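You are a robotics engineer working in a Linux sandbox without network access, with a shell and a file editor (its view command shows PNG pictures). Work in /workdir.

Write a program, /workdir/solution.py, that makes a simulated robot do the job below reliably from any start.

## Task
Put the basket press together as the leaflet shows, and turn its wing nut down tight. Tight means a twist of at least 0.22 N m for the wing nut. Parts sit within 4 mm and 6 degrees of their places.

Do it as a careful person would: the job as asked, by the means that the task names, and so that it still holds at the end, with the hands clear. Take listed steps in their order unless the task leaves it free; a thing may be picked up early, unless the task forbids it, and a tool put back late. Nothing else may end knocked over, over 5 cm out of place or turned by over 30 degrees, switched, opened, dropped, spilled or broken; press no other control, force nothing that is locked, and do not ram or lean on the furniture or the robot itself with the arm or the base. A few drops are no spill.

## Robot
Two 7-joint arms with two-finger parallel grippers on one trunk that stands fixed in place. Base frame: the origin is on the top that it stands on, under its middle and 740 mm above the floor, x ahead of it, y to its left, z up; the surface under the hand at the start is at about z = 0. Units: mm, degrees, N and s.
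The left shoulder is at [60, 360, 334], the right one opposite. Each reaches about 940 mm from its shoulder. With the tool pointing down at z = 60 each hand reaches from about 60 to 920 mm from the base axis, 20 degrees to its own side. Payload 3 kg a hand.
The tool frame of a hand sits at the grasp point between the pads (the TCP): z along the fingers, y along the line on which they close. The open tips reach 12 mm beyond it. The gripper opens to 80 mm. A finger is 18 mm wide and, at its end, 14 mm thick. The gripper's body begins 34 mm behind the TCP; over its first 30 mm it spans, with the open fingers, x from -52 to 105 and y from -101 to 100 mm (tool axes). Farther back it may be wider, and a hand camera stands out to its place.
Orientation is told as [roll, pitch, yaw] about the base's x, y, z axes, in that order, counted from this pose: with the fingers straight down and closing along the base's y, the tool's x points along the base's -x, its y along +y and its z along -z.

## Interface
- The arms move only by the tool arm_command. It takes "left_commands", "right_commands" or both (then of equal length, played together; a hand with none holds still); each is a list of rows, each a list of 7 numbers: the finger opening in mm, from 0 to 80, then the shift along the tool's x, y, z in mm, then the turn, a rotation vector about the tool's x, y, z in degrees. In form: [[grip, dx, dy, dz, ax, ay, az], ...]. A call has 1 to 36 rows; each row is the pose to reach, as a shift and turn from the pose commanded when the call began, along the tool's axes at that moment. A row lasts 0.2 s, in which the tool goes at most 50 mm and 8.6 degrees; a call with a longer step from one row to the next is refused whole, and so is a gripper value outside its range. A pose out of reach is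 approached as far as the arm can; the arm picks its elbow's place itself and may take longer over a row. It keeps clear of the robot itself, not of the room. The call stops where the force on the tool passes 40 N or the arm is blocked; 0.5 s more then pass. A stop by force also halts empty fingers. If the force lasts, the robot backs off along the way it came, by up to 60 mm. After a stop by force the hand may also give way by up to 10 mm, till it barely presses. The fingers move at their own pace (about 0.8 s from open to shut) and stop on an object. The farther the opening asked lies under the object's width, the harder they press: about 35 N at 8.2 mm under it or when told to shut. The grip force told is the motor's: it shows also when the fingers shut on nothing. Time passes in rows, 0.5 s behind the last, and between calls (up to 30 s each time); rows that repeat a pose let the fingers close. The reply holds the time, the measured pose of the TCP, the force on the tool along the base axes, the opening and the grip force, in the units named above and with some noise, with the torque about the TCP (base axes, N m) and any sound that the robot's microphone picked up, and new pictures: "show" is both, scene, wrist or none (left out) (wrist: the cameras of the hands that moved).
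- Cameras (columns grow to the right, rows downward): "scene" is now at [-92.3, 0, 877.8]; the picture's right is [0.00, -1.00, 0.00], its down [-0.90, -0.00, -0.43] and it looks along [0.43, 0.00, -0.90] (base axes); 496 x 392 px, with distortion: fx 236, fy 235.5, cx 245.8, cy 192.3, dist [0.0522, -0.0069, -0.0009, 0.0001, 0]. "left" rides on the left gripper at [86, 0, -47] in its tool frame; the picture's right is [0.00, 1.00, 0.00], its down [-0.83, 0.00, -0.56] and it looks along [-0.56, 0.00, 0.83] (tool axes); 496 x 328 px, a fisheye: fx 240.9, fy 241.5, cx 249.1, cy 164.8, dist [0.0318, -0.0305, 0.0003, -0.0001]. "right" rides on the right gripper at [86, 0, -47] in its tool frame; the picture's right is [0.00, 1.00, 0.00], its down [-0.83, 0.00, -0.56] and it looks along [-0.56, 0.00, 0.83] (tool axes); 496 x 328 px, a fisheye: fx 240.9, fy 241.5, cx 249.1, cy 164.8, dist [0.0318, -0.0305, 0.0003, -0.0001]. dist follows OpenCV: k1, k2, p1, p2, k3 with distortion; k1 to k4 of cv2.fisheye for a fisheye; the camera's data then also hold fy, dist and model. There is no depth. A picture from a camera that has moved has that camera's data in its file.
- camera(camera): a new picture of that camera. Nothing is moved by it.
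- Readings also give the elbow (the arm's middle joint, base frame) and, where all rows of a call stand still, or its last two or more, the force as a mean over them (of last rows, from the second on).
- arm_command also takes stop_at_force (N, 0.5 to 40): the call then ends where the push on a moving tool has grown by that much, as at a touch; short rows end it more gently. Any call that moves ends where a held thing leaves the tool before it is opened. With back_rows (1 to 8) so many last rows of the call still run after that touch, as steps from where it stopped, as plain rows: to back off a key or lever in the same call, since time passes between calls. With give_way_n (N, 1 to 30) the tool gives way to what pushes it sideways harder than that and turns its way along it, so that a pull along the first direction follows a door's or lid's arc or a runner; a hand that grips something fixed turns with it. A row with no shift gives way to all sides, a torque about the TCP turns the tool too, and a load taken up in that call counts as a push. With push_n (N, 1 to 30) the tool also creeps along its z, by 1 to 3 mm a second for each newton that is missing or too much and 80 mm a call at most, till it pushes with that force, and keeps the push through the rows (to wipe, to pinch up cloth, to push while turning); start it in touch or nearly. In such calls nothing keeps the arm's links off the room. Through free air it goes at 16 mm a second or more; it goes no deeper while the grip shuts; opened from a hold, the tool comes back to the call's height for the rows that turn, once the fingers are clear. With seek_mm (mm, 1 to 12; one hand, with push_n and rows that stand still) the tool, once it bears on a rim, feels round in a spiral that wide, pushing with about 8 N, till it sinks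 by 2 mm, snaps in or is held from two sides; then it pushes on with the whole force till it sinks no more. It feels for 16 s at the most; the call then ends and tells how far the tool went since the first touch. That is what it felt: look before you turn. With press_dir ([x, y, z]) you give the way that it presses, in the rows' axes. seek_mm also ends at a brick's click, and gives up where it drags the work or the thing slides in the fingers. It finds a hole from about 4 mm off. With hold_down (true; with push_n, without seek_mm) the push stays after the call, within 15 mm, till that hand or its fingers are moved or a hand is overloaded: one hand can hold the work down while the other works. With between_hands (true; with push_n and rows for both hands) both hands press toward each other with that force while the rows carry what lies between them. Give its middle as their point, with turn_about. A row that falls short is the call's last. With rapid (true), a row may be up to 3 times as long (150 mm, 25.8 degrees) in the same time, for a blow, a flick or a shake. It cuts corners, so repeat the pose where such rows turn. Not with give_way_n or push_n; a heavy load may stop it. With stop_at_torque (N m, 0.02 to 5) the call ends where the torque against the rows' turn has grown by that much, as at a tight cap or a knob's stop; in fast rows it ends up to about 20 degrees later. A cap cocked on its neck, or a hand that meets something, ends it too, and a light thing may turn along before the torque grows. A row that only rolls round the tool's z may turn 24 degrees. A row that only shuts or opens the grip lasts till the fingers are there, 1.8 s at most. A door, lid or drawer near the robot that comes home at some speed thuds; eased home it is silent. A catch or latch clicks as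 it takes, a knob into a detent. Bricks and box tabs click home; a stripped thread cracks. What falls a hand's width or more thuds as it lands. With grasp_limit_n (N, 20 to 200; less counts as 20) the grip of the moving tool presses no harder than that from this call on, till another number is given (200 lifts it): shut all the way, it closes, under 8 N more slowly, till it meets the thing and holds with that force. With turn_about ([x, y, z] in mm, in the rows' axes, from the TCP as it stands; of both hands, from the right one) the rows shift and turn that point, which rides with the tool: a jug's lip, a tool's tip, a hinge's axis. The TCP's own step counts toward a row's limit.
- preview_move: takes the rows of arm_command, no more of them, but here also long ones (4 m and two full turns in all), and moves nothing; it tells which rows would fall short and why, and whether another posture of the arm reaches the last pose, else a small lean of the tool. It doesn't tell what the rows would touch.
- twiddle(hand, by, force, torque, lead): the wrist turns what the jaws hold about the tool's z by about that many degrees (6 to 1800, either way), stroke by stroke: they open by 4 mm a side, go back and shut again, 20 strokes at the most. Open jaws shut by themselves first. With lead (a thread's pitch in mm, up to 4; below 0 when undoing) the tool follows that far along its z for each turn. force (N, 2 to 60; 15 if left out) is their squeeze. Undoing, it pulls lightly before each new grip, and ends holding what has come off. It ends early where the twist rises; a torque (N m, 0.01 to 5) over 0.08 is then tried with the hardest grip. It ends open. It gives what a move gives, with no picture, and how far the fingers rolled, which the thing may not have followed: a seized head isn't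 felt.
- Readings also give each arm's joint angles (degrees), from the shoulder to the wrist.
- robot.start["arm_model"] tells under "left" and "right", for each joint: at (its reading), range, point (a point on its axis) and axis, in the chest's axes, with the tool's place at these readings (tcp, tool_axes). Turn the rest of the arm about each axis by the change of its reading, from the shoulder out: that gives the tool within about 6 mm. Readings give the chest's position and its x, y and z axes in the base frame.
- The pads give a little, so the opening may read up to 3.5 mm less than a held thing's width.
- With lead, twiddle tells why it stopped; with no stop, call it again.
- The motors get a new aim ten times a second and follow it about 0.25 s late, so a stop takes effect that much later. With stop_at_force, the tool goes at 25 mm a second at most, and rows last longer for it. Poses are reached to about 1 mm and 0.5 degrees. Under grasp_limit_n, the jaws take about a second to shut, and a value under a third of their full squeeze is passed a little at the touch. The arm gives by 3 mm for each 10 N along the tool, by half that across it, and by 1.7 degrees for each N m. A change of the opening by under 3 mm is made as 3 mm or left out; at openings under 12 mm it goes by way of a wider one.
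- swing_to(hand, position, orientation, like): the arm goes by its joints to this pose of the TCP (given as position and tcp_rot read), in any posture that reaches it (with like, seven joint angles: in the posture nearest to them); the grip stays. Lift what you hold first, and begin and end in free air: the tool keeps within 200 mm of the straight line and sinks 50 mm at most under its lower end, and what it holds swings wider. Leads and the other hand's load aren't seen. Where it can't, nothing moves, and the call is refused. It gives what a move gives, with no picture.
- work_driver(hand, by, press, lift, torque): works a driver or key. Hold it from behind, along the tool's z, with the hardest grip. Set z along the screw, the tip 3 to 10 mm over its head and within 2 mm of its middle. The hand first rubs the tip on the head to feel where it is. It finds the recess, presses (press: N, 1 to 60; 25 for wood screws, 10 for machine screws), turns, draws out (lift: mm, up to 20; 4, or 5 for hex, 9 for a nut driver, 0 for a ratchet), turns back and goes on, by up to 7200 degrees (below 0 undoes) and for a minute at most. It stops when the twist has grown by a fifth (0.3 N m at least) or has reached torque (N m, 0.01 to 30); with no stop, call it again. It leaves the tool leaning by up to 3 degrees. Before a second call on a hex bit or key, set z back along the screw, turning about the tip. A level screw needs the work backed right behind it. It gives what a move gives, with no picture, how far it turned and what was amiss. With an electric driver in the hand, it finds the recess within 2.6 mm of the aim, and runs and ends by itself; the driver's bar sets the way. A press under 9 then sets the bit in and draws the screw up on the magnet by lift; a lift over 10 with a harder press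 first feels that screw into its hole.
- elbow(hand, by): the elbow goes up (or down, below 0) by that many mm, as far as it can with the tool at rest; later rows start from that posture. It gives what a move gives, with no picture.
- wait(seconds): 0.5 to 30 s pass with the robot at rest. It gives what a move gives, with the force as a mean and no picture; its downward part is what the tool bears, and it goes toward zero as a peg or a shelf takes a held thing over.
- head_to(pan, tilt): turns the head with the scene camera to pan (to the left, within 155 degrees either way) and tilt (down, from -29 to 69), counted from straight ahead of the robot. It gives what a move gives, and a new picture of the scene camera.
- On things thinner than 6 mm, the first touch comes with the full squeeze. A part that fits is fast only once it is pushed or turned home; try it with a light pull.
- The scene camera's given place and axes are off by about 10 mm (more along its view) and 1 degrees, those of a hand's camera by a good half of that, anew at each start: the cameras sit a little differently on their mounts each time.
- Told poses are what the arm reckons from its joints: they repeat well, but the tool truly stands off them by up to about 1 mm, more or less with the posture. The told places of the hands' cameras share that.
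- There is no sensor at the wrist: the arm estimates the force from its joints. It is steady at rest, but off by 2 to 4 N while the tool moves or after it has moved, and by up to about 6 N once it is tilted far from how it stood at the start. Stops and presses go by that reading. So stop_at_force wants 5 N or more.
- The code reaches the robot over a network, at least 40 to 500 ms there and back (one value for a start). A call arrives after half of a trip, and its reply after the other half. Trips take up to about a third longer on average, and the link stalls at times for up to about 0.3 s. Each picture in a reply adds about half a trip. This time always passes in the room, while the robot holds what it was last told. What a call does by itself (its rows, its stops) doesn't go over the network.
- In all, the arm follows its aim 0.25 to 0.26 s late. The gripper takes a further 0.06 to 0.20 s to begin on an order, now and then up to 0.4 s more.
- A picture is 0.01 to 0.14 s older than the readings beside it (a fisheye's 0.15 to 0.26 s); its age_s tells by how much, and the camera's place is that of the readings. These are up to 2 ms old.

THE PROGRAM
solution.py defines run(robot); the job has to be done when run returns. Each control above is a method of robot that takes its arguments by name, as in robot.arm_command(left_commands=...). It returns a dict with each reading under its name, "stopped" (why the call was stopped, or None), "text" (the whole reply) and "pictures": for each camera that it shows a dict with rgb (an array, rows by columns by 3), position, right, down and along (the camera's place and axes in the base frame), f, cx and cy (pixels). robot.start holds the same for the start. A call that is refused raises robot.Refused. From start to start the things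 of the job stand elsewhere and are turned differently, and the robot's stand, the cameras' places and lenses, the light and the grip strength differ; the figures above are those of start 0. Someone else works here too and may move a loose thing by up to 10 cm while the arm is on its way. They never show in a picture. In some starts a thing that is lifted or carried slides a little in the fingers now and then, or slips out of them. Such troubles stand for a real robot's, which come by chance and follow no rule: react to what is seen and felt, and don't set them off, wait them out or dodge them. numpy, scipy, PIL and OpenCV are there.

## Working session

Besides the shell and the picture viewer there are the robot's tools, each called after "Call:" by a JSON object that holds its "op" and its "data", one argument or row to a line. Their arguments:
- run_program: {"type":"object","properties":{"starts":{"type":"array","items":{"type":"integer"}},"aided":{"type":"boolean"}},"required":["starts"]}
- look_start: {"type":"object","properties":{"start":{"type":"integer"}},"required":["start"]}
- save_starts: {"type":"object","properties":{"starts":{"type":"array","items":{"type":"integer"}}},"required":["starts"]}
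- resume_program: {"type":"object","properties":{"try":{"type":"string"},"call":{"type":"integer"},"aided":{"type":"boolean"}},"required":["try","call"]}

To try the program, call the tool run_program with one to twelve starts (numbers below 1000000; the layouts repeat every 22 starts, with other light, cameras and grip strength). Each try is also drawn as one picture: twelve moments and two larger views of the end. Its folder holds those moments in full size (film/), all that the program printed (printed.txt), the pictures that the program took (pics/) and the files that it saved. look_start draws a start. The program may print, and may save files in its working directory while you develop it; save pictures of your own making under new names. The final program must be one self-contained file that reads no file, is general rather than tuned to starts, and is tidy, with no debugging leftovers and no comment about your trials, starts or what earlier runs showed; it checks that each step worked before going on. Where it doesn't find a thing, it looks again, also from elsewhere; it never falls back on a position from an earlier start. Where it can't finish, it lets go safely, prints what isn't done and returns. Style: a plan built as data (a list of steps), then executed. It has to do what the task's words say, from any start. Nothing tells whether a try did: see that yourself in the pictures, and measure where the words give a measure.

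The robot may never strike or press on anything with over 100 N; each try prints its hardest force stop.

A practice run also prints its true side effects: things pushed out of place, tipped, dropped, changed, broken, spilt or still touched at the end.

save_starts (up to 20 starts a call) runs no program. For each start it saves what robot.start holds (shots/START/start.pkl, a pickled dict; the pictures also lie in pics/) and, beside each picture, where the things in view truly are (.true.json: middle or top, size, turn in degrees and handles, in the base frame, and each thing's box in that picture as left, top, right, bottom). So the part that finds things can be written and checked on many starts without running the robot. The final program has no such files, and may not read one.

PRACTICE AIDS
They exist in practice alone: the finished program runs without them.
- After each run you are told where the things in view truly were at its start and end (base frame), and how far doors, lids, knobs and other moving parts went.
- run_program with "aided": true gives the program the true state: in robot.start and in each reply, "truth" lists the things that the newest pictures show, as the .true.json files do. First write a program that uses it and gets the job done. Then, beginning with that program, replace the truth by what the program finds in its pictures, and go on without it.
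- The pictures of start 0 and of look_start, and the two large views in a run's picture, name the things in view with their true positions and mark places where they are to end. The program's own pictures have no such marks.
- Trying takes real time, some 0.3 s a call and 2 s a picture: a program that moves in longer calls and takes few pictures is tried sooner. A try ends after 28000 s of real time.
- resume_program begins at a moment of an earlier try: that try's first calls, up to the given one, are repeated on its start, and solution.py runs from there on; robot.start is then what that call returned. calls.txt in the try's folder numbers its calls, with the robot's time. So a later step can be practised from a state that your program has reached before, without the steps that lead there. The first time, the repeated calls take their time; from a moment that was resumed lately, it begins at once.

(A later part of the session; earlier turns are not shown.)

Call:
{"op": "run_program", "data": {
  "starts": [100,101,102,103,104,105,106,107,108,109,110]
}}

```text
start 100: the program ran to its end; ended at 1129 s after 563 calls; force stops 0; side effects: none; picture: runs/036_start100/film.png
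truly, at the start (base frame, mm): basket press middle [265.0, 1.0, 77.0], turned 2.0 degrees; oak stave middle [436.0, 378.0, 53.0], turned -92.0 degrees; oak stave middle [434.0, 320.0, 53.0], turned -92.0 degrees; oak stave middle [432.0, 262.0, 53.0], turned -92.0 degrees; oak stave middle [430.0, 204.0, 53.0], turned -92.0 degrees; oak stave middle [316.0, 382.0, 53.0], turned -92.0 degrees; oak stave middle [314.0, 324.0, 53.0], turned -92.0 degrees; oak stave middle [312.0, 266.0, 53.0], turned -92.0 degrees; oak stave middle [310.0, 208.0, 53.0], turned -92.0 degrees; pressing plate middle [169.0, -209.0, 21.0], turned -156.0 degrees; steel hoop middle [415.0, -233.0, 17.0], turned -89.0 degrees; pressing block middle [479.0, -359.0, 45.0], turned 39.0 degrees; brass collar middle [317.0, -309.0, 15.0], turned -93.0 degrees; wing nut middle [249.0, -402.0, 24.0], turned 106.0 degrees; press leaflet middle [610.0, -10.0, 133.0], turned -90.0 degrees; stave board middle [343.0, 294.0, 12.0], turned -92.0 degrees
truly, at the end (base frame, mm): basket press middle [265.0, 1.0, 77.0], turned 2.0 degrees; oak stave middle [297.0, 45.0, 73.0], turned -43.0 degrees; oak stave middle [299.0, -21.0, 73.0], turned -133.0 degrees; oak stave middle [233.0, -23.0, 73.0], turned -43.0 degrees; oak stave middle [231.0, 43.0, 73.0], turned -133.0 degrees; oak stave middle [312.0, 13.0, 73.0], turned 91.0 degrees; oak stave middle [266.0, -35.0, 73.0], turned 2.0 degrees; oak stave middle [218.0, 10.0, 73.0], turned -88.0 degrees; oak stave middle [263.0, 58.0, 73.0], turned 2.0 degrees; pressing plate middle [264.0, 11.0, 45.0], turned -171.0 degrees; steel hoop middle [266.0, 11.0, 111.0], turned -20.0 degrees; pressing block middle [264.0, 11.0, 95.0], turned 101.0 degrees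; brass collar middle [265.0, 12.0, 135.0], turned -60.0 degrees; wing nut middle [265.0, 11.0, 153.0], turned 99.0 degrees; gilt-rimmed glass middle [312.0, -585.0, 51.0], turned -90.0 degrees; gilt-rimmed glass middle [312.0, -705.0, 51.0], turned -90.0 degrees
Trouble when trying to fill stave slot 8: the stave 8 has slipped
The press is together, its nut tight.

start 101: the program ran to its end; ended at 1212 s after 585 calls; force stops 0; side effects: none; picture: runs/036_start101/film.png
truly, at the start (base frame, mm): basket press middle [255.0, 27.0, 77.0], turned 1.0 degrees; oak stave middle [440.0, 360.0, 53.0], turned -92.0 degrees; oak stave middle [438.0, 302.0, 53.0], turned -92.0 degrees; oak stave middle [436.0, 244.0, 53.0], turned -92.0 degrees; oak stave middle [434.0, 186.0, 53.0], turned -92.0 degrees; oak stave middle [320.0, 365.0, 53.0], turned -92.0 degrees; oak stave middle [318.0, 307.0, 53.0], turned -92.0 degrees; oak stave middle [316.0, 249.0, 53.0], turned -92.0 degrees; oak stave middle [314.0, 191.0, 53.0], turned -92.0 degrees; pressing plate middle [222.0, -184.0, 25.0], turned -97.0 degrees; steel hoop middle [403.0, -239.0, 17.0], turned 75.0 degrees; pressing block middle [532.0, -442.0, 19.0], turned -96.0 degrees; brass collar middle [379.0, -369.0, 15.0], turned -80.0 degrees; wing nut middle [205.0, -354.0, 24.0], turned 70.0 degrees; press leaflet middle [620.0, -23.0, 133.0], turned -90.0 degrees; fittings board middle [346.0, -301.0, 5.0], turned -92.0 degrees
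truly, at the end (base frame, mm): basket press middle [255.0, 27.0, 77.0], turned 1.0 degrees; oak stave middle [288.0, 71.0, 73.0], turned -44.0 degrees; oak stave middle [289.0, 5.0, 73.0], turned -134.0 degrees; oak stave middle [223.0, 4.0, 73.0], turned -44.0 degrees; oak stave middle [208.0, 37.0, 73.0], turned -89.0 degrees; oak stave middle [302.0, 38.0, 73.0], turned 91.0 degrees; oak stave middle [256.0, -10.0, 73.0], turned 1.0 degrees; oak stave middle [254.0, 84.0, 73.0], turned 1.0 degrees; pressing plate middle [255.0, 37.0, 45.0], turned -97.0 degrees; steel hoop middle [257.0, 38.0, 111.0], turned 100.0 degrees; pressing block middle [254.0, 37.0, 95.0], turned -56.0 degrees; brass collar middle [255.0, 38.0, 135.0], turned -32.0 degrees; wing nut middle [255.0, 37.0, 153.0], turned 82.0 degrees; gilt-rimmed glass middle [312.0, -585.0, 51.0], turned -90.0 degrees; gilt-rimmed glass middle [312.0, -705.0, 51.0], turned -90.0 degrees
Trouble when trying to put the hoop over the staves: the hoop is no longer where it was
The press is together, its nut tight.

start 102: the program ran to its end; ended at 1786 s after 822 calls; force stops 0; side effects: none; picture: runs/036_start102/film.png
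truly, at the start (base frame, mm): basket press middle [261.0, -2.0, 77.0], turned -15.0 degrees; oak stave middle [440.0, 378.0, 53.0], turned -94.0 degrees; oak stave middle [436.0, 320.0, 53.0], turned -94.0 degrees; oak stave middle [432.0, 262.0, 53.0], turned -94.0 degrees; oak stave middle [427.0, 204.0, 53.0], turned -94.0 degrees; oak stave middle [321.0, 387.0, 53.0], turned -94.0 degrees; oak stave middle [316.0, 329.0, 53.0], turned -94.0 degrees; oak stave middle [312.0, 271.0, 53.0], turned -94.0 degrees; oak stave middle [308.0, 213.0, 53.0], turned -94.0 degrees; pressing plate middle [201.0, -253.0, 25.0], turned 134.0 degrees; steel hoop middle [369.0, -233.0, 17.0], turned 4.0 degrees; pressing block middle [453.0, -452.0, 19.0], turned -171.0 degrees; brass collar middle [486.0, -348.0, 15.0], turned 115.0 degrees; wing nut middle [172.0, -363.0, 12.0], turned 111.0 degrees; press leaflet middle [610.0, -10.0, 133.0], turned -90.0 degrees; stave board middle [344.0, 298.0, 12.0], turned -94.0 degrees
truly, at the end (base frame, mm): basket press middle [261.0, -2.0, 77.0], turned -15.0 degrees; oak stave middle [223.0, -14.0, 73.0], turned -60.0 degrees; oak stave middle [240.0, 49.0, 73.0], turned -150.0 degrees; oak stave middle [304.0, 32.0, 73.0], turned -60.0 degrees; oak stave middle [287.0, -32.0, 73.0], turned -150.0 degrees; oak stave middle [218.0, 21.0, 73.0], turned 75.0 degrees; oak stave middle [275.0, 54.0, 73.0], turned -15.0 degrees; oak stave middle [308.0, -3.0, 73.0], turned -105.0 degrees; oak stave middle [251.0, -37.0, 73.0], turned -15.0 degrees; pressing plate middle [263.0, 10.0, 45.0], turned 135.0 degrees; steel hoop middle [264.0, 10.0, 111.0], turned 56.0 degrees; pressing block middle [264.0, 9.0, 95.0], turned 89.0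 degrees; brass collar middle [264.0, 8.0, 135.0], turned 178.0 degrees; wing nut middle [263.0, 9.0, 153.0], turned -99.0 degrees; gilt-rimmed glass middle [312.0, -585.0, 51.0], turned -90.0 degrees; gilt-rimmed glass middle [312.0, -705.0, 51.0], turned -90.0 degrees
Trouble when trying to put the wing nut on the spindle: the nut cannot be held so as to fit it
The press is together, its nut tight.

start 103: the program ran to its end; ended at 1064 s after 540 calls; force stops 0; side effects: none; picture: runs/036_start103/film.png
truly, at the start (base frame, mm): basket press middle [260.0, -11.0, 77.0], turned 47.0 degrees; oak stave middle [440.0, 371.0, 53.0], turned -91.0 degrees; oak stave middle [439.0, 313.0, 53.0], turned -91.0 degrees; oak stave middle [438.0, 256.0, 53.0], turned -91.0 degrees; oak stave middle [436.0, 198.0, 53.0], turned -91.0 degrees; oak stave middle [321.0, 375.0, 53.0], turned -91.0 degrees; oak stave middle [319.0, 317.0, 53.0], turned -91.0 degrees; oak stave middle [318.0, 259.0, 53.0], turned -91.0 degrees; oak stave middle [316.0, 201.0, 53.0], turned -91.0 degrees; pressing plate middle [187.0, -210.0, 24.0], turned 83.0 degrees; steel hoop middle [355.0, -271.0, 17.0], turned -82.0 degrees; pressing block middle [455.0, -384.0, 45.0], turned -123.0 degrees; brass collar middle [367.0, -425.0, 13.0], turned -134.0 degrees; wing nut middle [227.0, -353.0, 24.0], turned 125.0 degrees; press leaflet middle [609.0, 50.0, 133.0], turned -90.0 degrees; fittings board middle [340.0, -300.0, 5.0], turned -90.0 degrees
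truly, at the end (base frame, mm): basket press middle [260.0, -11.0, 77.0], turned 47.0 degrees; oak stave middle [285.0, 30.0, 73.0], turned -43.0 degrees; oak stave middle [299.0, -3.0, 73.0], turned -88.0 degrees; oak stave middle [254.0, -51.0, 73.0], turned -178.0 degrees; oak stave middle [221.0, -39.0, 73.0], turned -43.0 degrees; oak stave middle [320.0, 319.0, 24.0], turned -147.0 degrees; oak stave middle [287.0, -36.0, 73.0], turned -133.0 degrees; oak stave middle [206.0, -6.0, 73.0], turned -88.0 degrees; oak stave middle [218.0, 28.0, 73.0], turned -133.0 degrees; pressing plate middle [253.0, -4.0, 45.0], turned 53.0 degrees; steel hoop middle [355.0, -271.0, 17.0], turned -82.0 degrees; pressing block middle [252.0, -4.0, 95.0], turned -60.0 degrees; brass collar middle [367.0, -425.0, 13.0], turned -134.0 degrees; wing nut middle [227.0, -353.0, 24.0], turned 125.0 degrees; gilt-rimmed glass middle [312.0, -585.0, 51.0], turned -90.0 degrees; gilt-rimmed glass middle [312.0, -705.0, 51.0], turned -90.0 degrees
Trouble when trying to fill stave slot 7: the stave 7 has slipped
Trouble when trying to fill stave slot 7: the stave 7 is no longer where it was
Trouble when trying to fill stave slot 8: the stave 7 is no longer where it was
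Trouble when trying to fill stave slot 8: the stave 7 is no longer where it was
Trouble when trying to fill stave slot 8: the stave 7 is no longer where it was
Trouble when trying to fill stave slot 8: the stave 7 is no longer where it was
Trouble when trying to fill stave slot 8: the stave 7 is no longer where it was
Trouble when trying to fill stave slot 8: the stave 7 is no longer where it was
Trouble when trying to fill stave slot 8: the fingers do not get hold of the stave 7
Trouble when trying to fill stave slot 8: the stave 7 is no longer where it was
Trouble when trying to fill stave slot 8: the stave 7 is no longer where it was
Trouble when trying to fill stave slot 8: the stave 7 is no longer where it was
Not done: fill stave slot 8; put the hoop over the staves; centre the hoop; put the collar on the block; put the wing nut on the spindle; turn the wing nut down tight; see that the hoop has stayed in its place

start 104: the program ran to its end; ended at 2247 s after 907 calls; force stops 0; side effects: none; picture: runs/036_start104/film.png
truly, at the start (base frame, mm): basket press middle [253.0, 2.0, 77.0], turned -120.0 degrees; oak stave middle [430.0, 367.0, 53.0], turned -90.0 degrees; oak stave middle [430.0, 309.0, 53.0], turned -90.0 degrees; oak stave middle [430.0, 251.0, 53.0], turned -90.0 degrees; oak stave middle [430.0, 193.0, 53.0], turned -90.0 degrees; oak stave middle [310.0, 367.0, 53.0], turned -90.0 degrees; oak stave middle [310.0, 309.0, 53.0], turned -90.0 degrees; oak stave middle [310.0, 251.0, 53.0], turned -90.0 degrees; oak stave middle [310.0, 193.0, 53.0], turned -90.0 degrees; pressing plate middle [223.0, -291.0, 25.0], turned 96.0 degrees; steel hoop middle [354.0, -248.0, 17.0], turned 105.0 degrees; pressing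 block middle [428.0, -404.0, 45.0], turned -68.0 degrees; brass collar middle [312.0, -360.0, 15.0], turned -21.0 degrees; press leaflet middle [610.0, -10.0, 133.0], turned -90.0 degrees; stave board middle [340.0, 280.0, 12.0], turned -90.0 degrees; fittings board middle [332.0, -304.0, 5.0], turned -82.0 degrees
truly, at the end (base frame, mm): basket press middle [253.0, 2.0, 77.0], turned -120.0 degrees; oak stave middle [217.0, -15.0, 73.0], turned -74.0 degrees; oak stave middle [250.0, 42.0, 73.0], turned -165.0 degrees; oak stave middle [307.0, 9.0, 73.0], turned -75.0 degrees; oak stave middle [303.0, -26.0, 73.0], turned -120.0 degrees; oak stave middle [222.0, 20.0, 73.0], turned 60.0 degrees; oak stave middle [285.0, 38.0, 73.0], turned -30.0 degrees; oak stave middle [275.0, -48.0, 73.0], turned -165.0 degrees; oak stave middle [239.0, -43.0, 73.0], turned -30.0 degrees; pressing plate middle [262.0, -3.0, 45.0], turned 96.0 degrees; steel hoop middle [263.0, -5.0, 111.0], turned 101.0 degrees; pressing block middle [262.0, -3.0, 95.0], turned -7.0 degrees; brass collar middle [262.0, -3.0, 135.0], turned 36.0 degrees; wing nut middle [262.0, -3.0, 153.0], turned -104.0 degrees; gilt-rimmed glass middle [312.0, -585.0, 51.0], turned -90.0 degrees; gilt-rimmed glass middle [312.0, -705.0, 51.0], turned -90.0 degrees
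Trouble when trying to put the wing nut on the spindle: the nut cannot be held so as to fit it
Trouble when trying to put the wing nut on the spindle: the fingers do not get hold of the nut
Trouble when trying to put the wing nut on the spindle: no clear way for the right arm
Trouble when trying to put the wing nut on the spindle: the robot refuses every way for the right arm
The press is together, its nut tight.

start 105: the program ran to its end; ended at 1140 s after 541 calls; force stops 0; side effects: none; picture: runs/036_start105/film.png
truly, at the start (base frame, mm): basket press middle [302.0, -13.0, 77.0], turned 140.0 degrees; oak stave middle [439.0, 347.0, 53.0], turned -92.0 degrees; oak stave middle [436.0, 290.0, 53.0], turned -92.0 degrees; oak stave middle [434.0, 232.0, 53.0], turned -92.0 degrees; oak stave middle [432.0, 174.0, 53.0], turned -92.0 degrees; oak stave middle [319.0, 352.0, 53.0], turned -92.0 degrees; oak stave middle [317.0, 294.0, 53.0], turned -92.0 degrees; oak stave middle [314.0, 236.0, 53.0], turned -92.0 degrees; oak stave middle [312.0, 178.0, 53.0], turned -92.0 degrees; pressing plate middle [175.0, -247.0, 21.0], turned 63.0 degrees; steel hoop middle [374.0, -256.0, 17.0], turned 164.0 degrees; pressing block middle [490.0, -375.0, 45.0], turned 172.0 degrees; brass collar middle [364.0, -427.0, 11.0], turned -105.0 degrees; fittings board middle [347.0, -296.0, 5.0], turned -87.0 degrees; press leaflet middle [613.0, -33.0, 133.0], turned -91.0 degrees; stave board middle [346.0, 264.0, 12.0], turned -92.0 degrees
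truly, at the end (base frame, mm): basket press middle [302.0, -13.0, 77.0], turned 140.0 degrees; oak stave middle [248.0, -26.0, 73.0], turned -85.0 degrees; oak stave middle [291.0, 25.0, 73.0], turned -175.0 degrees; oak stave middle [342.0, -18.0, 73.0], turned -85.0 degrees; oak stave middle [299.0, -68.0, 73.0], turned -175.0 degrees; oak stave middle [260.0, 9.0, 73.0], turned 50.0 degrees; oak stave middle [326.0, 15.0, 73.0], turned -40.0 degrees; oak stave middle [331.0, -52.0, 73.0], turned -130.0 degrees; oak stave middle [265.0, -57.0, 73.0], turned -40.0 degrees; pressing plate middle [296.0, -20.0, 45.0], turned 50.0 degrees; steel hoop middle [297.0, -22.0, 111.0], turned -167.0 degrees; pressing block middle [296.0, -21.0, 95.0], turned -138.0 degrees; brass collar middle [295.0, -22.0, 135.0], turned 79.0 degrees; wing nut middle [295.0, -21.0, 153.0], turned -94.0 degrees; gilt-rimmed glass middle [312.0, -585.0, 51.0], turned -90.0 degrees; gilt-rimmed glass middle [312.0, -705.0, 51.0], turned -90.0 degrees
The press is together, its nut tight.

start 106: the program ran to its end; ended at 1265 s after 590 calls; force stops 0; side effects: none; picture: runs/036_start106/film.png
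truly, at the start (base frame, mm): basket press middle [310.0, -65.0, 77.0], turned -85.0 degrees; oak stave middle [383.0, 326.0, 53.0], turned -89.0 degrees; oak stave middle [384.0, 268.0, 53.0], turned -89.0 degrees; oak stave middle [385.0, 210.0, 53.0], turned -89.0 degrees; oak stave middle [386.0, 152.0, 53.0], turned -89.0 degrees; oak stave middle [263.0, 324.0, 53.0], turned -89.0 degrees; oak stave middle [264.0, 266.0, 53.0], turned -89.0 degrees; oak stave middle [265.0, 208.0, 53.0], turned -89.0 degrees; oak stave middle [266.0, 150.0, 53.0], turned -89.0 degrees; pressing plate middle [127.0, -227.0, 21.0], turned -82.0 degrees; steel hoop middle [306.0, -267.0, 17.0], turned -143.0 degrees; pressing block middle [403.0, -388.0, 45.0], turned -174.0 degrees; brass collar middle [323.0, -430.0, 15.0], turned 102.0 degrees; wing nut middle [178.0, -318.0, 24.0], turned -48.0 degrees; press leaflet middle [560.0, -60.0, 133.0], turned -90.0 degrees; fittings board middle [300.0, -347.0, 5.0], turned -89.0 degrees
truly, at the end (base frame, mm): basket press middle [310.0, -65.0, 77.0], turned -85.0 degrees; oak stave middle [284.0, -34.0, 73.0], turned -130.0 degrees; oak stave middle [350.0, -28.0, 73.0], turned -40.0 degrees; oak stave middle [357.0, -94.0, 73.0], turned -130.0 degrees; oak stave middle [291.0, -100.0, 73.0], turned -40.0 degrees; oak stave middle [316.0, -17.0, 73.0], turned 5.0 degrees; oak stave middle [367.0, -60.0, 73.0], turned -85.0 degrees; oak stave middle [325.0, -111.0, 73.0], turned -175.0 degrees; oak stave middle [273.0, -68.0, 73.0], turned -85.0 degrees; pressing plate middle [320.0, -64.0, 45.0], turned -108.0 degrees; steel hoop middle [321.0, -65.0, 111.0], turned -115.0 degrees; pressing block middle [321.0, -64.0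, 95.0], turned -124.0 degrees; brass collar middle [321.0, -63.0, 135.0], turned -149.0 degrees; wing nut middle [320.0, -64.0, 153.0], turned -127.0 degrees; gilt-rimmed glass middle [262.0, -635.0, 51.0], turned -90.0 degrees; gilt-rimmed glass middle [262.0, -755.0, 51.0], turned -90.0 degrees
The press is together, its nut tight.

start 107: the program ran to its end; ended at 1182 s after 554 calls; force stops 0; side effects: none; picture: runs/036_start107/film.png
truly, at the start (base frame, mm): basket press middle [311.0, -22.0, 77.0], turned -96.0 degrees; oak stave middle [429.0, 357.0, 53.0], turned -87.0 degrees; oak stave middle [432.0, 299.0, 53.0], turned -87.0 degrees; oak stave middle [434.0, 241.0, 53.0], turned -87.0 degrees; oak stave middle [437.0, 183.0, 53.0], turned -87.0 degrees; oak stave middle [309.0, 351.0, 53.0], turned -87.0 degrees; oak stave middle [312.0, 293.0, 53.0], turned -87.0 degrees; oak stave middle [315.0, 235.0, 53.0], turned -87.0 degrees; oak stave middle [317.0, 177.0, 53.0], turned -87.0 degrees; pressing plate middle [215.0, -264.0, 25.0], turned -60.0 degrees; steel hoop middle [370.0, -213.0, 17.0], turned -98.0 degrees; pressing block middle [468.0, -395.0, 45.0], turned 62.0 degrees; brass collar middle [351.0, -350.0, 15.0], turned -91.0 degrees; wing nut middle [235.0, -411.0, 24.0], turned -128.0 degrees; press leaflet middle [607.0, -9.0, 133.0], turned -90.0 degrees; fittings board middle [331.0, -295.0, 5.0], turned -88.0 degrees
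truly, at the end (base frame, mm): basket press middle [311.0, -22.0, 77.0], turned -96.0 degrees; oak stave middle [292.0, 13.0, 73.0], turned -141.0 degrees; oak stave middle [358.0, 6.0, 73.0], turned -51.0 degrees; oak stave middle [351.0, -60.0, 73.0], turned -141.0 degrees; oak stave middle [286.0, -53.0, 73.0], turned -52.0 degrees; oak stave middle [327.0, 23.0, 73.0], turned -6.0 degrees; oak stave middle [369.0, -28.0, 73.0], turned -96.0 degrees; oak stave middle [317.0, -70.0, 73.0], turned -6.0 degrees; oak stave middle [276.0, -18.0, 73.0], turned -96.0 degrees; pressing plate middle [321.0, -23.0, 45.0], turned -66.0 degrees; steel hoop middle [324.0, -23.0, 111.0], turned -81.0 degrees; pressing block middle [322.0, -24.0, 95.0], turned 112.0 degrees; brass collar middle [322.0, -24.0, 135.0], turned 23.0 degrees; wing nut middle [322.0, -24.0, 153.0], turned 178.0 degrees; gilt-rimmed glass middle [312.0, -585.0, 51.0], turned -90.0 degrees; gilt-rimmed glass middle [312.0, -705.0, 51.0], turned -90.0 degrees
The press is together, its nut tight.

start 108: the program ran to its end; ended at 1030 s after 519 calls; force stops 0; side effects: none; picture: runs/036_start108/film.png
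truly, at the start (base frame, mm): basket press middle [237.0, -32.0, 77.0], turned -170.0 degrees; oak stave middle [430.0, 317.0, 53.0], turned -90.0 degrees; oak stave middle [430.0, 259.0, 53.0], turned -90.0 degrees; oak stave middle [430.0, 201.0, 53.0], turned -90.0 degrees; oak stave middle [430.0, 143.0, 53.0], turned -90.0 degrees; oak stave middle [310.0, 317.0, 53.0], turned -90.0 degrees; oak stave middle [310.0, 259.0, 53.0], turned -90.0 degrees; oak stave middle [310.0, 201.0, 53.0], turned -90.0 degrees; oak stave middle [310.0, 143.0, 53.0], turned -90.0 degrees; pressing plate middle [213.0, -260.0, 25.0], turned -59.0 degrees; steel hoop middle [385.0, -246.0, 17.0], turned 175.0 degrees; pressing block middle [369.0, -389.0, 45.0], turned -7.0 degrees; brass collar middle [392.0, -474.0, 15.0], turned -82.0 degrees; wing nut middle [196.0, -430.0, 24.0], turned -124.0 degrees; press leaflet middle [605.0, -48.0, 133.0], turned -91.0 degrees; stave board middle [340.0, 230.0, 12.0], turned -90.0 degrees
truly, at the end (base frame, mm): basket press middle [237.0, -32.0, 77.0], turned -170.0 degrees; oak stave middle [266.0, -4.0, 73.0], turned -35.0 degrees; oak stave middle [277.0, -70.0, 73.0], turned -125.0 degrees; oak stave middle [212.0, -81.0, 73.0], turned -35.0 degrees; oak stave middle [193.0, -51.0, 73.0], turned -81.0 degrees; oak stave middle [285.0, -35.0, 73.0], turned -80.0 degrees; oak stave middle [247.0, -89.0, 73.0], turned -170.0 degrees; oak stave middle [200.0, -16.0, 73.0], turned -125.0 degrees; oak stave middle [231.0, 3.0, 73.0], turned 10.0 degrees; pressing plate middle [239.0, -43.0, 45.0], turned -34.0 degrees; steel hoop middle [238.0, -43.0, 111.0], turned -154.0 degrees; pressing block middle [238.0, -42.0, 95.0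], turned 48.0 degrees; brass collar middle [239.0, -43.0, 135.0], turned -12.0 degrees; wing nut middle [239.0, -43.0, 153.0], turned -75.0 degrees; gilt-rimmed glass middle [312.0, -635.0, 51.0], turned -90.0 degrees; gilt-rimmed glass middle [312.0, -755.0, 51.0], turned -90.0 degrees
The press is together, its nut tight.

start 109: the program ran to its end; ended at 1164 s after 512 calls; force stops 0; side effects: none; picture: runs/036_start109/film.png
truly, at the start (base frame, mm): basket press middle [364.0, -34.0, 77.0], turned -118.0 degrees; oak stave middle [443.0, 349.0, 53.0], turned -91.0 degrees; oak stave middle [441.0, 291.0, 53.0], turned -91.0 degrees; oak stave middle [440.0, 233.0, 53.0], turned -91.0 degrees; oak stave middle [439.0, 175.0, 53.0], turned -91.0 degrees; oak stave middle [323.0, 351.0, 53.0], turned -91.0 degrees; oak stave middle [321.0, 293.0, 53.0], turned -91.0 degrees; oak stave middle [320.0, 235.0, 53.0], turned -91.0 degrees; oak stave middle [319.0, 177.0, 53.0], turned -91.0 degrees; pressing plate middle [168.0, -184.0, 20.0], turned -166.0 degrees; steel hoop middle [415.0, -262.0, 17.0], turned -87.0 degrees; pressing block middle [474.0, -383.0, 45.0], turned -66.0 degrees; brass collar middle [355.0, -360.0, 15.0], turned 126.0 degrees; wing nut middle [210.0, -383.0, 24.0], turned 116.0 degrees; fittings board middle [346.0, -315.0, 5.0], turned -87.0 degrees; press leaflet middle [610.0, -10.0, 133.0], turned -90.0 degrees
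truly, at the end (base frame, mm): basket press middle [364.0, -34.0, 77.0], turned -118.0 degrees; oak stave middle [359.0, 6.0, 73.0], turned -163.0 degrees; oak stave middle [418.0, -25.0, 73.0], turned -73.0 degrees; oak stave middle [387.0, -84.0, 73.0], turned -163.0 degrees; oak stave middle [328.0, -53.0, 73.0], turned -73.0 degrees; oak stave middle [395.0, 2.0, 73.0], turned -28.0 degrees; oak stave middle [414.0, -61.0, 73.0], turned -118.0 degrees; oak stave middle [351.0, -81.0, 73.0], turned -28.0 degrees; oak stave middle [332.0, -17.0, 73.0], turned -118.0 degrees; pressing plate middle [373.0, -38.0, 45.0], turned -180.0 degrees; steel hoop middle [374.0, -39.0, 111.0], turned -47.0 degrees; pressing block middle [374.0, -39.0, 95.0], turned -19.0 degrees; brass collar middle [373.0, -39.0, 135.0], turned -80.0 degrees; wing nut middle [373.0, -39.0, 153.0], turned 69.0 degrees; gilt-rimmed glass middle [312.0, -585.0, 51.0], turned -90.0 degrees; gilt-rimmed glass middle [312.0, -705.0, 51.0], turned -90.0 degrees
The press is together, its nut tight.

start 110: the program ran to its end; ended at 1140 s after 546 calls; force stops 0; side effects: none; picture: runs/036_start110/film.png
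truly, at the start (base frame, mm): basket press middle [281.0, -10.0, 77.0], turned 134.0 degrees; oak stave middle [380.0, 367.0, 53.0], turned -90.0 degrees; oak stave middle [380.0, 309.0, 53.0], turned -90.0 degrees; oak stave middle [380.0, 251.0, 53.0], turned -90.0 degrees; oak stave middle [380.0, 193.0, 53.0], turned -90.0 degrees; oak stave middle [260.0, 367.0, 53.0], turned -90.0 degrees; oak stave middle [260.0, 309.0, 53.0], turned -90.0 degrees; oak stave middle [260.0, 251.0, 53.0], turned -90.0 degrees; oak stave middle [260.0, 193.0, 53.0], turned -90.0 degrees; pressing plate middle [185.0, -229.0, 25.0], turned 25.0 degrees; steel hoop middle [347.0, -240.0, 17.0], turned 12.0 degrees; pressing block middle [414.0, -415.0, 45.0], turned 100.0 degrees; brass collar middle [335.0, -427.0, 11.0], turned -177.0 degrees; press leaflet middle [562.0, -18.0, 133.0], turned -89.0 degrees; fittings board middle [289.0, -295.0, 5.0], turned -94.0 degrees
truly, at the end (base frame, mm): basket press middle [281.0, -10.0, 77.0], turned 134.0 degrees; oak stave middle [241.0, 16.0, 73.0], turned -136.0 degrees; oak stave middle [274.0, 29.0, 73.0], turned 179.0 degrees; oak stave middle [320.0, -19.0, 73.0], turned -91.0 degrees; oak stave middle [272.0, -65.0, 73.0], turned 179.0 degrees; oak stave middle [226.0, -17.0, 73.0], turned 89.0 degrees; oak stave middle [307.0, 15.0, 73.0], turned -46.0 degrees; oak stave middle [306.0, -51.0, 73.0], turned -136.0 degrees; oak stave middle [239.0, -50.0, 73.0], turned -46.0 degrees; pressing plate middle [274.0, -17.0, 45.0], turned 24.0 degrees; steel hoop middle [274.0, -17.0, 111.0], turned -12.0 degrees; pressing block middle [273.0, -17.0, 95.0], turned 174.0 degrees; brass collar middle [273.0, -18.0, 135.0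], turned 17.0 degrees; wing nut middle [273.0, -18.0, 153.0], turned -98.0 degrees; gilt-rimmed glass middle [262.0, -585.0, 51.0], turned -90.0 degrees; gilt-rimmed glass middle [262.0, -705.0, 51.0], turned -90.0 degrees
Trouble when trying to fill stave slot 7: the fingers do not get hold of the stave 7
The press is together, its nut tight.
```

```bash
cd /workdir && md5sum solution.py && wc -l solution.py && ls runs | tail -20 && ls runs/036_start103 && cat runs/036_start103/printed.txt && ls runs/036_start103/pics | tail -50
```

```text
c4f42fc31e2f6b0838a41575987c7b7d  solution.py
1688 solution.py
034_start29
034_start3
034_start31
034_start32
034_start35
034_start38
034_start40
034_start41
035_start38
036_start100
036_start101
036_start102
036_start103
036_start104
036_start105
036_start106
036_start107
036_start108
036_start109
036_start110
calls.txt
film
film.png
pics
printed.txt
solution.py
Trouble when trying to fill stave slot 7: the stave 7 has slipped
Trouble when trying to fill stave slot 7: the stave 7 is no longer where it was
Trouble when trying to fill stave slot 8: the stave 7 is no longer where it was
Trouble when trying to fill stave slot 8: the stave 7 is no longer where it was
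Trouble when trying to fill stave slot 8: the stave 7 is no longer where it was
Trouble when trying to fill stave slot 8: the stave 7 is no longer where it was
Trouble when trying to fill stave slot 8: the stave 7 is no longer where it was
Trouble when trying to fill stave slot 8: the stave 7 is no longer where it was
Trouble when trying to fill stave slot 8: the fingers do not get hold of the stave 7
Trouble when trying to fill stave slot 8: the stave 7 is no longer where it was
Trouble when trying to fill stave slot 8: the stave 7 is no longer where it was
Trouble when trying to fill stave slot 8: the stave 7 is no longer where it was
Not done: fill stave slot 8; put the hoop over the staves; centre the hoop; put the collar on the block; put the wing nut on the spindle; turn the wing nut down tight; see that the hoop has stayed in its place
476_right.json
476_right.png
482_left.json
482_left.png
485_left.json
485_left.png
489_left.json
489_left.png
495_right.json
495_right.png
500_left.json
500_left.png
503_left.json
503_left.png
506_left.json
506_left.png
512_right.json
512_right.png
518_left.json
518_left.png
521_left.json
521_left.png
524_left.json
524_left.png
529_left.json
529_left.png
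538_left.json
538_left.png
541_left.json
541_left.png
545_left.json
545_left.png
552_right.json
552_right.png
558_left.json
558_left.png
561_left.json
561_left.png
564_left.json
564_left.png
570_right.json
570_right.png
576_left.json
576_left.png
579_left.json
579_left.png
582_left.json
582_left.png
588_right.json
588_right.png
```

```bash
cd /workdir && cat dev/src/50_finding.py
```

```text
cat: dev/src/50_finding.py: No such file or directory
```

```bash
cd /workdir && ls . dev src && cat src/50_finding.py
```

```text
.:
dev
pics
runs
shots
solution.py
src
start0

dev:
base0.py
build.sh
cache.py
cam0.py
crops.py
debug.py
dims.py
ed.py
kin0.py
lg
lib.py
mont.py
mounts.pkl
old_45_with_shove.txt
rect.py
show.py
src_027
src_028
src_034
src_036
t_16.py
t_cloth.py
t_find.py
t_mc.py
t_nut.py
t_nut2.py
t_plan.py
t_probe.py
t_shove.py
util.py
worlds.pkl
x0.py
x1.py
x2.py
x5.py
x_survey.py

src:
00_head.py
10_shapes.py
20_body.py
30_vision.py
35_parts.py
40_motion.py
45_planning.py
50_finding.py
55_job.py
60_plan.py
# ---------------------------------------------------------------- finding things

HALVES = {"right": (90, 630, -630, 0), "left": (90, 630, 0, 630)}
LOOKOUTS = {"right": [(230, -200), (440, -200), (440, -360), (440, -520), (230, -520), (230, -360)],
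            "left": [(270, 170), (440, 170), (440, 380), (270, 380)]}
PRESS_LEVELS = (20, 32, 45, 60, 80, 100, 117, 135)  # heights at which a part may come to lie on the press
SEEN, SURE = 0.25, 0.4


def around(point, reach):
    return point[0] - reach, point[0] + reach, point[1] - reach, point[1] + reach


def hand_for(point):
    return "left" if point[1] > 0 else "right"


def surest(what, found):
    """The pose of the likeliest of some sightings, if that is likely enough."""
    if not found or found[0][1] < SEEN:
        raise Trouble(f"the {what} is not seen")
    return found[0][0]


class Scout(Cell):
    """Finds out where the things are, and keeps that up to date."""

    def __init__(self, robot):
        super().__init__(robot)
        self.fitted, self.last_seen = {}, {}
        self.setbacks = 0

    @property
    def press(self):
        return self.things["press"].pose

    def set_press(self, pose):
        self.things["press"] = Thing(PRESS, pose)
        for name, seat in self.fitted.items():
            self.things[name] = Thing(part_of(name).shape, pose @ seat)

    def set_fitted(self, name, seat):
        self.fitted[name] = seat
        self.set_press(self.press)

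    def free_seats(self, name):
        return [seat for seat in part_of(name).seats
                if all(norm((seat - taken)[:3, 3]) > 5 for taken in self.fitted.values())]

    def set_part(self, name, pose):
        """Notes where a loose part is seen: upright if it nearly is, and not sunk into what it lies on."""
        shape = part_of(name).shape
        pose = max((pose @ twin for twin in part_of(name).twins), key=lambda twin: twin[2, 2] > -0.5)
        if shape.radius * norm(pose[:3, 2] - (0, 0, 1)) < 1.8:
            pose = shift(z=pose[2, 3]) @ level(pose)
        points = placed(pose, shape.surface)
        boards = [thing for thing in self.others() if thing.shape in (BOARD, RACK)]
        sunk = -min(0, points[:, 2].min(), distance_to(boards, points).min())
        self.things[name] = Thing(shape, shift(z=min(sunk, 5)) @ pose)
        self.last_seen[name] = pose[:2, 3]

    def elsewhere(self, point):
        """The point itself at a step's first attempt, else one beside it."""
        return point + np.r_[self.random.uniform(-40, 40, 2), 0] * min(self.setbacks, 1)

    def find_press(self):
        """Finds the press and the leaflet from high up, and roughly how the cameras sit on the hands."""
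        self.things["unseen"] = Thing(KEEP_OUT, shift(x=420))
        views = []
        for hand, y in (("left", 40), ("right", -40)):
            new = self.views_of(hand, self.elsewhere((300, y, 0)), 430, 1, lean=0)
            self.go(hand, viewpoint(self.elsewhere((560, y, 100)), 420, 0, 36))
            new.append(self.look(hand))
            self.mount[hand] = mount_from_fingers(CAMERA_MOUNT, new)
            views += new
        for name, shape, rests, area in (
                ("press", PRESS, spun(10, whole=180), (120, 480, -270, 180)),
                ("leaflet", LEAFLET, [turn(z=a) for a in range(-8, 9, 2)], (480, 750, -240, 210))):
            found = sightings(shape, rests, (4, 4, 1, 0.1, 0.1, 2), area, views, count=4)
            self.things[name] = Thing(shape, surest(name, found))
        del self.things["unseen"]

    def measure_press(self, hand, count=2):
        """Looks at the press from several sides; if it has been moved, looks for it. Returns the views."""
        for _ in range(2):
            views = self.views_of(hand, self.press[:3, 3] + (0, 0, 60), 260 if self.fitted else 220, count)
            load = [(shape, view.tool @ pose) for shape, pose in self.held.values() for view in views]
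            pose, score = track(PRESS, level(self.press), (3, 3, 1, 0.1, 0.1, 2), views, self.others("press") + load)
            if score > SURE:
                self.set_press(pose)
                return views
            views = self.views_of(hand, self.press[:3, 3], 430, 2, lean=10)
            rests = [frame(axes=self.press[:3, :3]) @ turn(z=angle) for angle in range(-90, 90, 10)]
            found = sightings(PRESS, rests, (4, 4, 1, 0.1, 0.1, 2), around(self.press[:2, 3], 135), views, count=4)
            self.set_press(surest("press", found))
        raise Trouble("the press is not seen clearly")

    def calibrate(self, hand):
        """Finds from views of the press how exactly a camera sits on its hand."""
        views = self.measure_press(hand, 4)
        self.mount[hand] = fit_mount(self.mount[hand], views, self.press)
        self.set_press(surest("press", [track(PRESS, self.press, (1, 1, 1, 0.1, 0.1, 1), views, rounds=0)]))

    def look_over(self, hand):
        """Views of one side of the table, and the pose of the board there."""
        views = [self.views_of(hand, self.elsewhere((x, y, 20)), 280, 1, lean=0)[0] for x, y in LOOKOUTS[hand]]
        board = surest("board", sightings(BOARD, [turn(z=a) for a in range(-12, 13, 3)], (4, 4, 0.3, 0.05, 0.05, 2),
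                                          HALVES[hand], views, count=4))
        outward = board @ turn(z=90 * np.sign(board[1, 3]))
        self.things["beyond the " + hand] = Thing(KEEP_OUT, outward @ shift(400, 0, -150))
        return views, level(board)

    def find_staves(self):
        _, rack = self.look_over("left")
        self.things["rack"] = Thing(FULL_RACK, rack)
        views = self.views_of("left", rack[:3, 3] + (0, 0, 50), 300, 4, lean=35)
        rest, poses = frame((0, 0, 52.5), rack[:3, :3]) @ ACROSS, []
        found = sightings(STAVE, [rest], (3, 3, 1, 0.5, 0.5, 0.5), around(rack[:2, 3], 135), views, count=20)
        for pose, score in found:
            # The gap between two staves has the outline of a third.
            if score > SEEN and all(norm((pose - other)[:2, 3]) > 42 for other in poses):
                poses.append(pose)
        poses = sorted(poses[:len(STAVES)], key=lambda pose: norm((pose - self.press)[:2, 3]))
        self.things.update({name: Thing(STAVE, pose) for name, pose in zip(STAVES, poses)}, rack=Thing(RACK, rack))

    def find_fittings(self):
        views, board = self.look_over("right")
        for name, shape, least in (("glass", GLASS, 0.45), ("holder", HOLDER, 0.53)):
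            found = sightings(shape, [UPRIGHT], (2, 2, 2, 0.1, 0.1, 0.1), (90, 630, -810, -270), views)
            self.things.update({f"{name} {k}": Thing(shape, pose) for k, (pose, score) in enumerate(found)
                                if score > least})
        for name in FITTINGS:
            part = PARTS[name]
            found = sightings(part.shape, resting(part.shape, part.lies, [5]), part.play, HALVES["right"], views,
                              self.others(), count=12, crowd=4)
            self.things.update({name: Thing(part.shape, pose) for pose, score in found[:1] if score > SEEN})
        self.things["board"] = Thing(BOARD, board)

    def inspect(self, name, guess):
        """Looks closely at where a part is thought to be. Tells whether it is there."""
        part = part_of(name)
        self.things[name] = Thing(part.shape, guess)
        try:
            views = self.views_of(hand_for(guess[:3, 3]), guess[:3, 3], 135 + part.shape.radius,
                                  3 if self.setbacks else 2)
        finally:
            del self.things[name]
        rests = resting(part.shape, part.lies, [placed(guess, part.shape.surface)[:, 2].min().clip(2)])
        found = sightings(part.shape, rests, part.play, around(guess[:2, 3], 15), views, self.others(), 6, 6, [guess])
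        if found and found[0][1] > SURE:
            self.set_part(name, found[0][0])
        return name in self.things

    def locate(self, name):
        """Finds a loose part: where it was last, else round there, else farther and farther off."""
        part = part_of(name)
        if name in self.things:
            self.last_seen[name] = self.things[name].pose[:2, 3]
            with suppress(NoWay):
                if self.inspect(name, self.things[name].pose):
                    return
        last = self.last_seen.get(name, np.array((350, 250 if part.shape is STAVE else -250)))
        table = grid([200, 380, 560], np.arange(-540, 541, 180), [0])[:, :2]
        places = [(spot, 135, (3, 14)) for spot in [last, *table]] + 2 * [(self.press[:2, 3], 90, PRESS_LEVELS)]
        seats = [self.press @ seat for seat in self.free_seats(name)]
        for spot, reach, heights in sorted(places, key=lambda place: norm(place[0] - last)):
            with suppress(NoWay):
                aside = (*spot + self.random.uniform(-30, 30, 2), 20)
                views = self.views_of(hand_for(aside), aside, 300, 3, lean=self.random.uniform(10, 30))
                guesses = [seat for seat in seats if norm(seat[:2, 3] - spot) < 90]
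                found = sightings(part.shape, resting(part.shape, part.lies, heights), part.play, around(spot, reach),
                                  views, self.others(), 16, 4, guesses)
                if any(self.inspect(name, pose) for pose, score in found[:2] if score > SEEN):
                    return
        raise Trouble(f"the {name} is nowhere to be seen")
```

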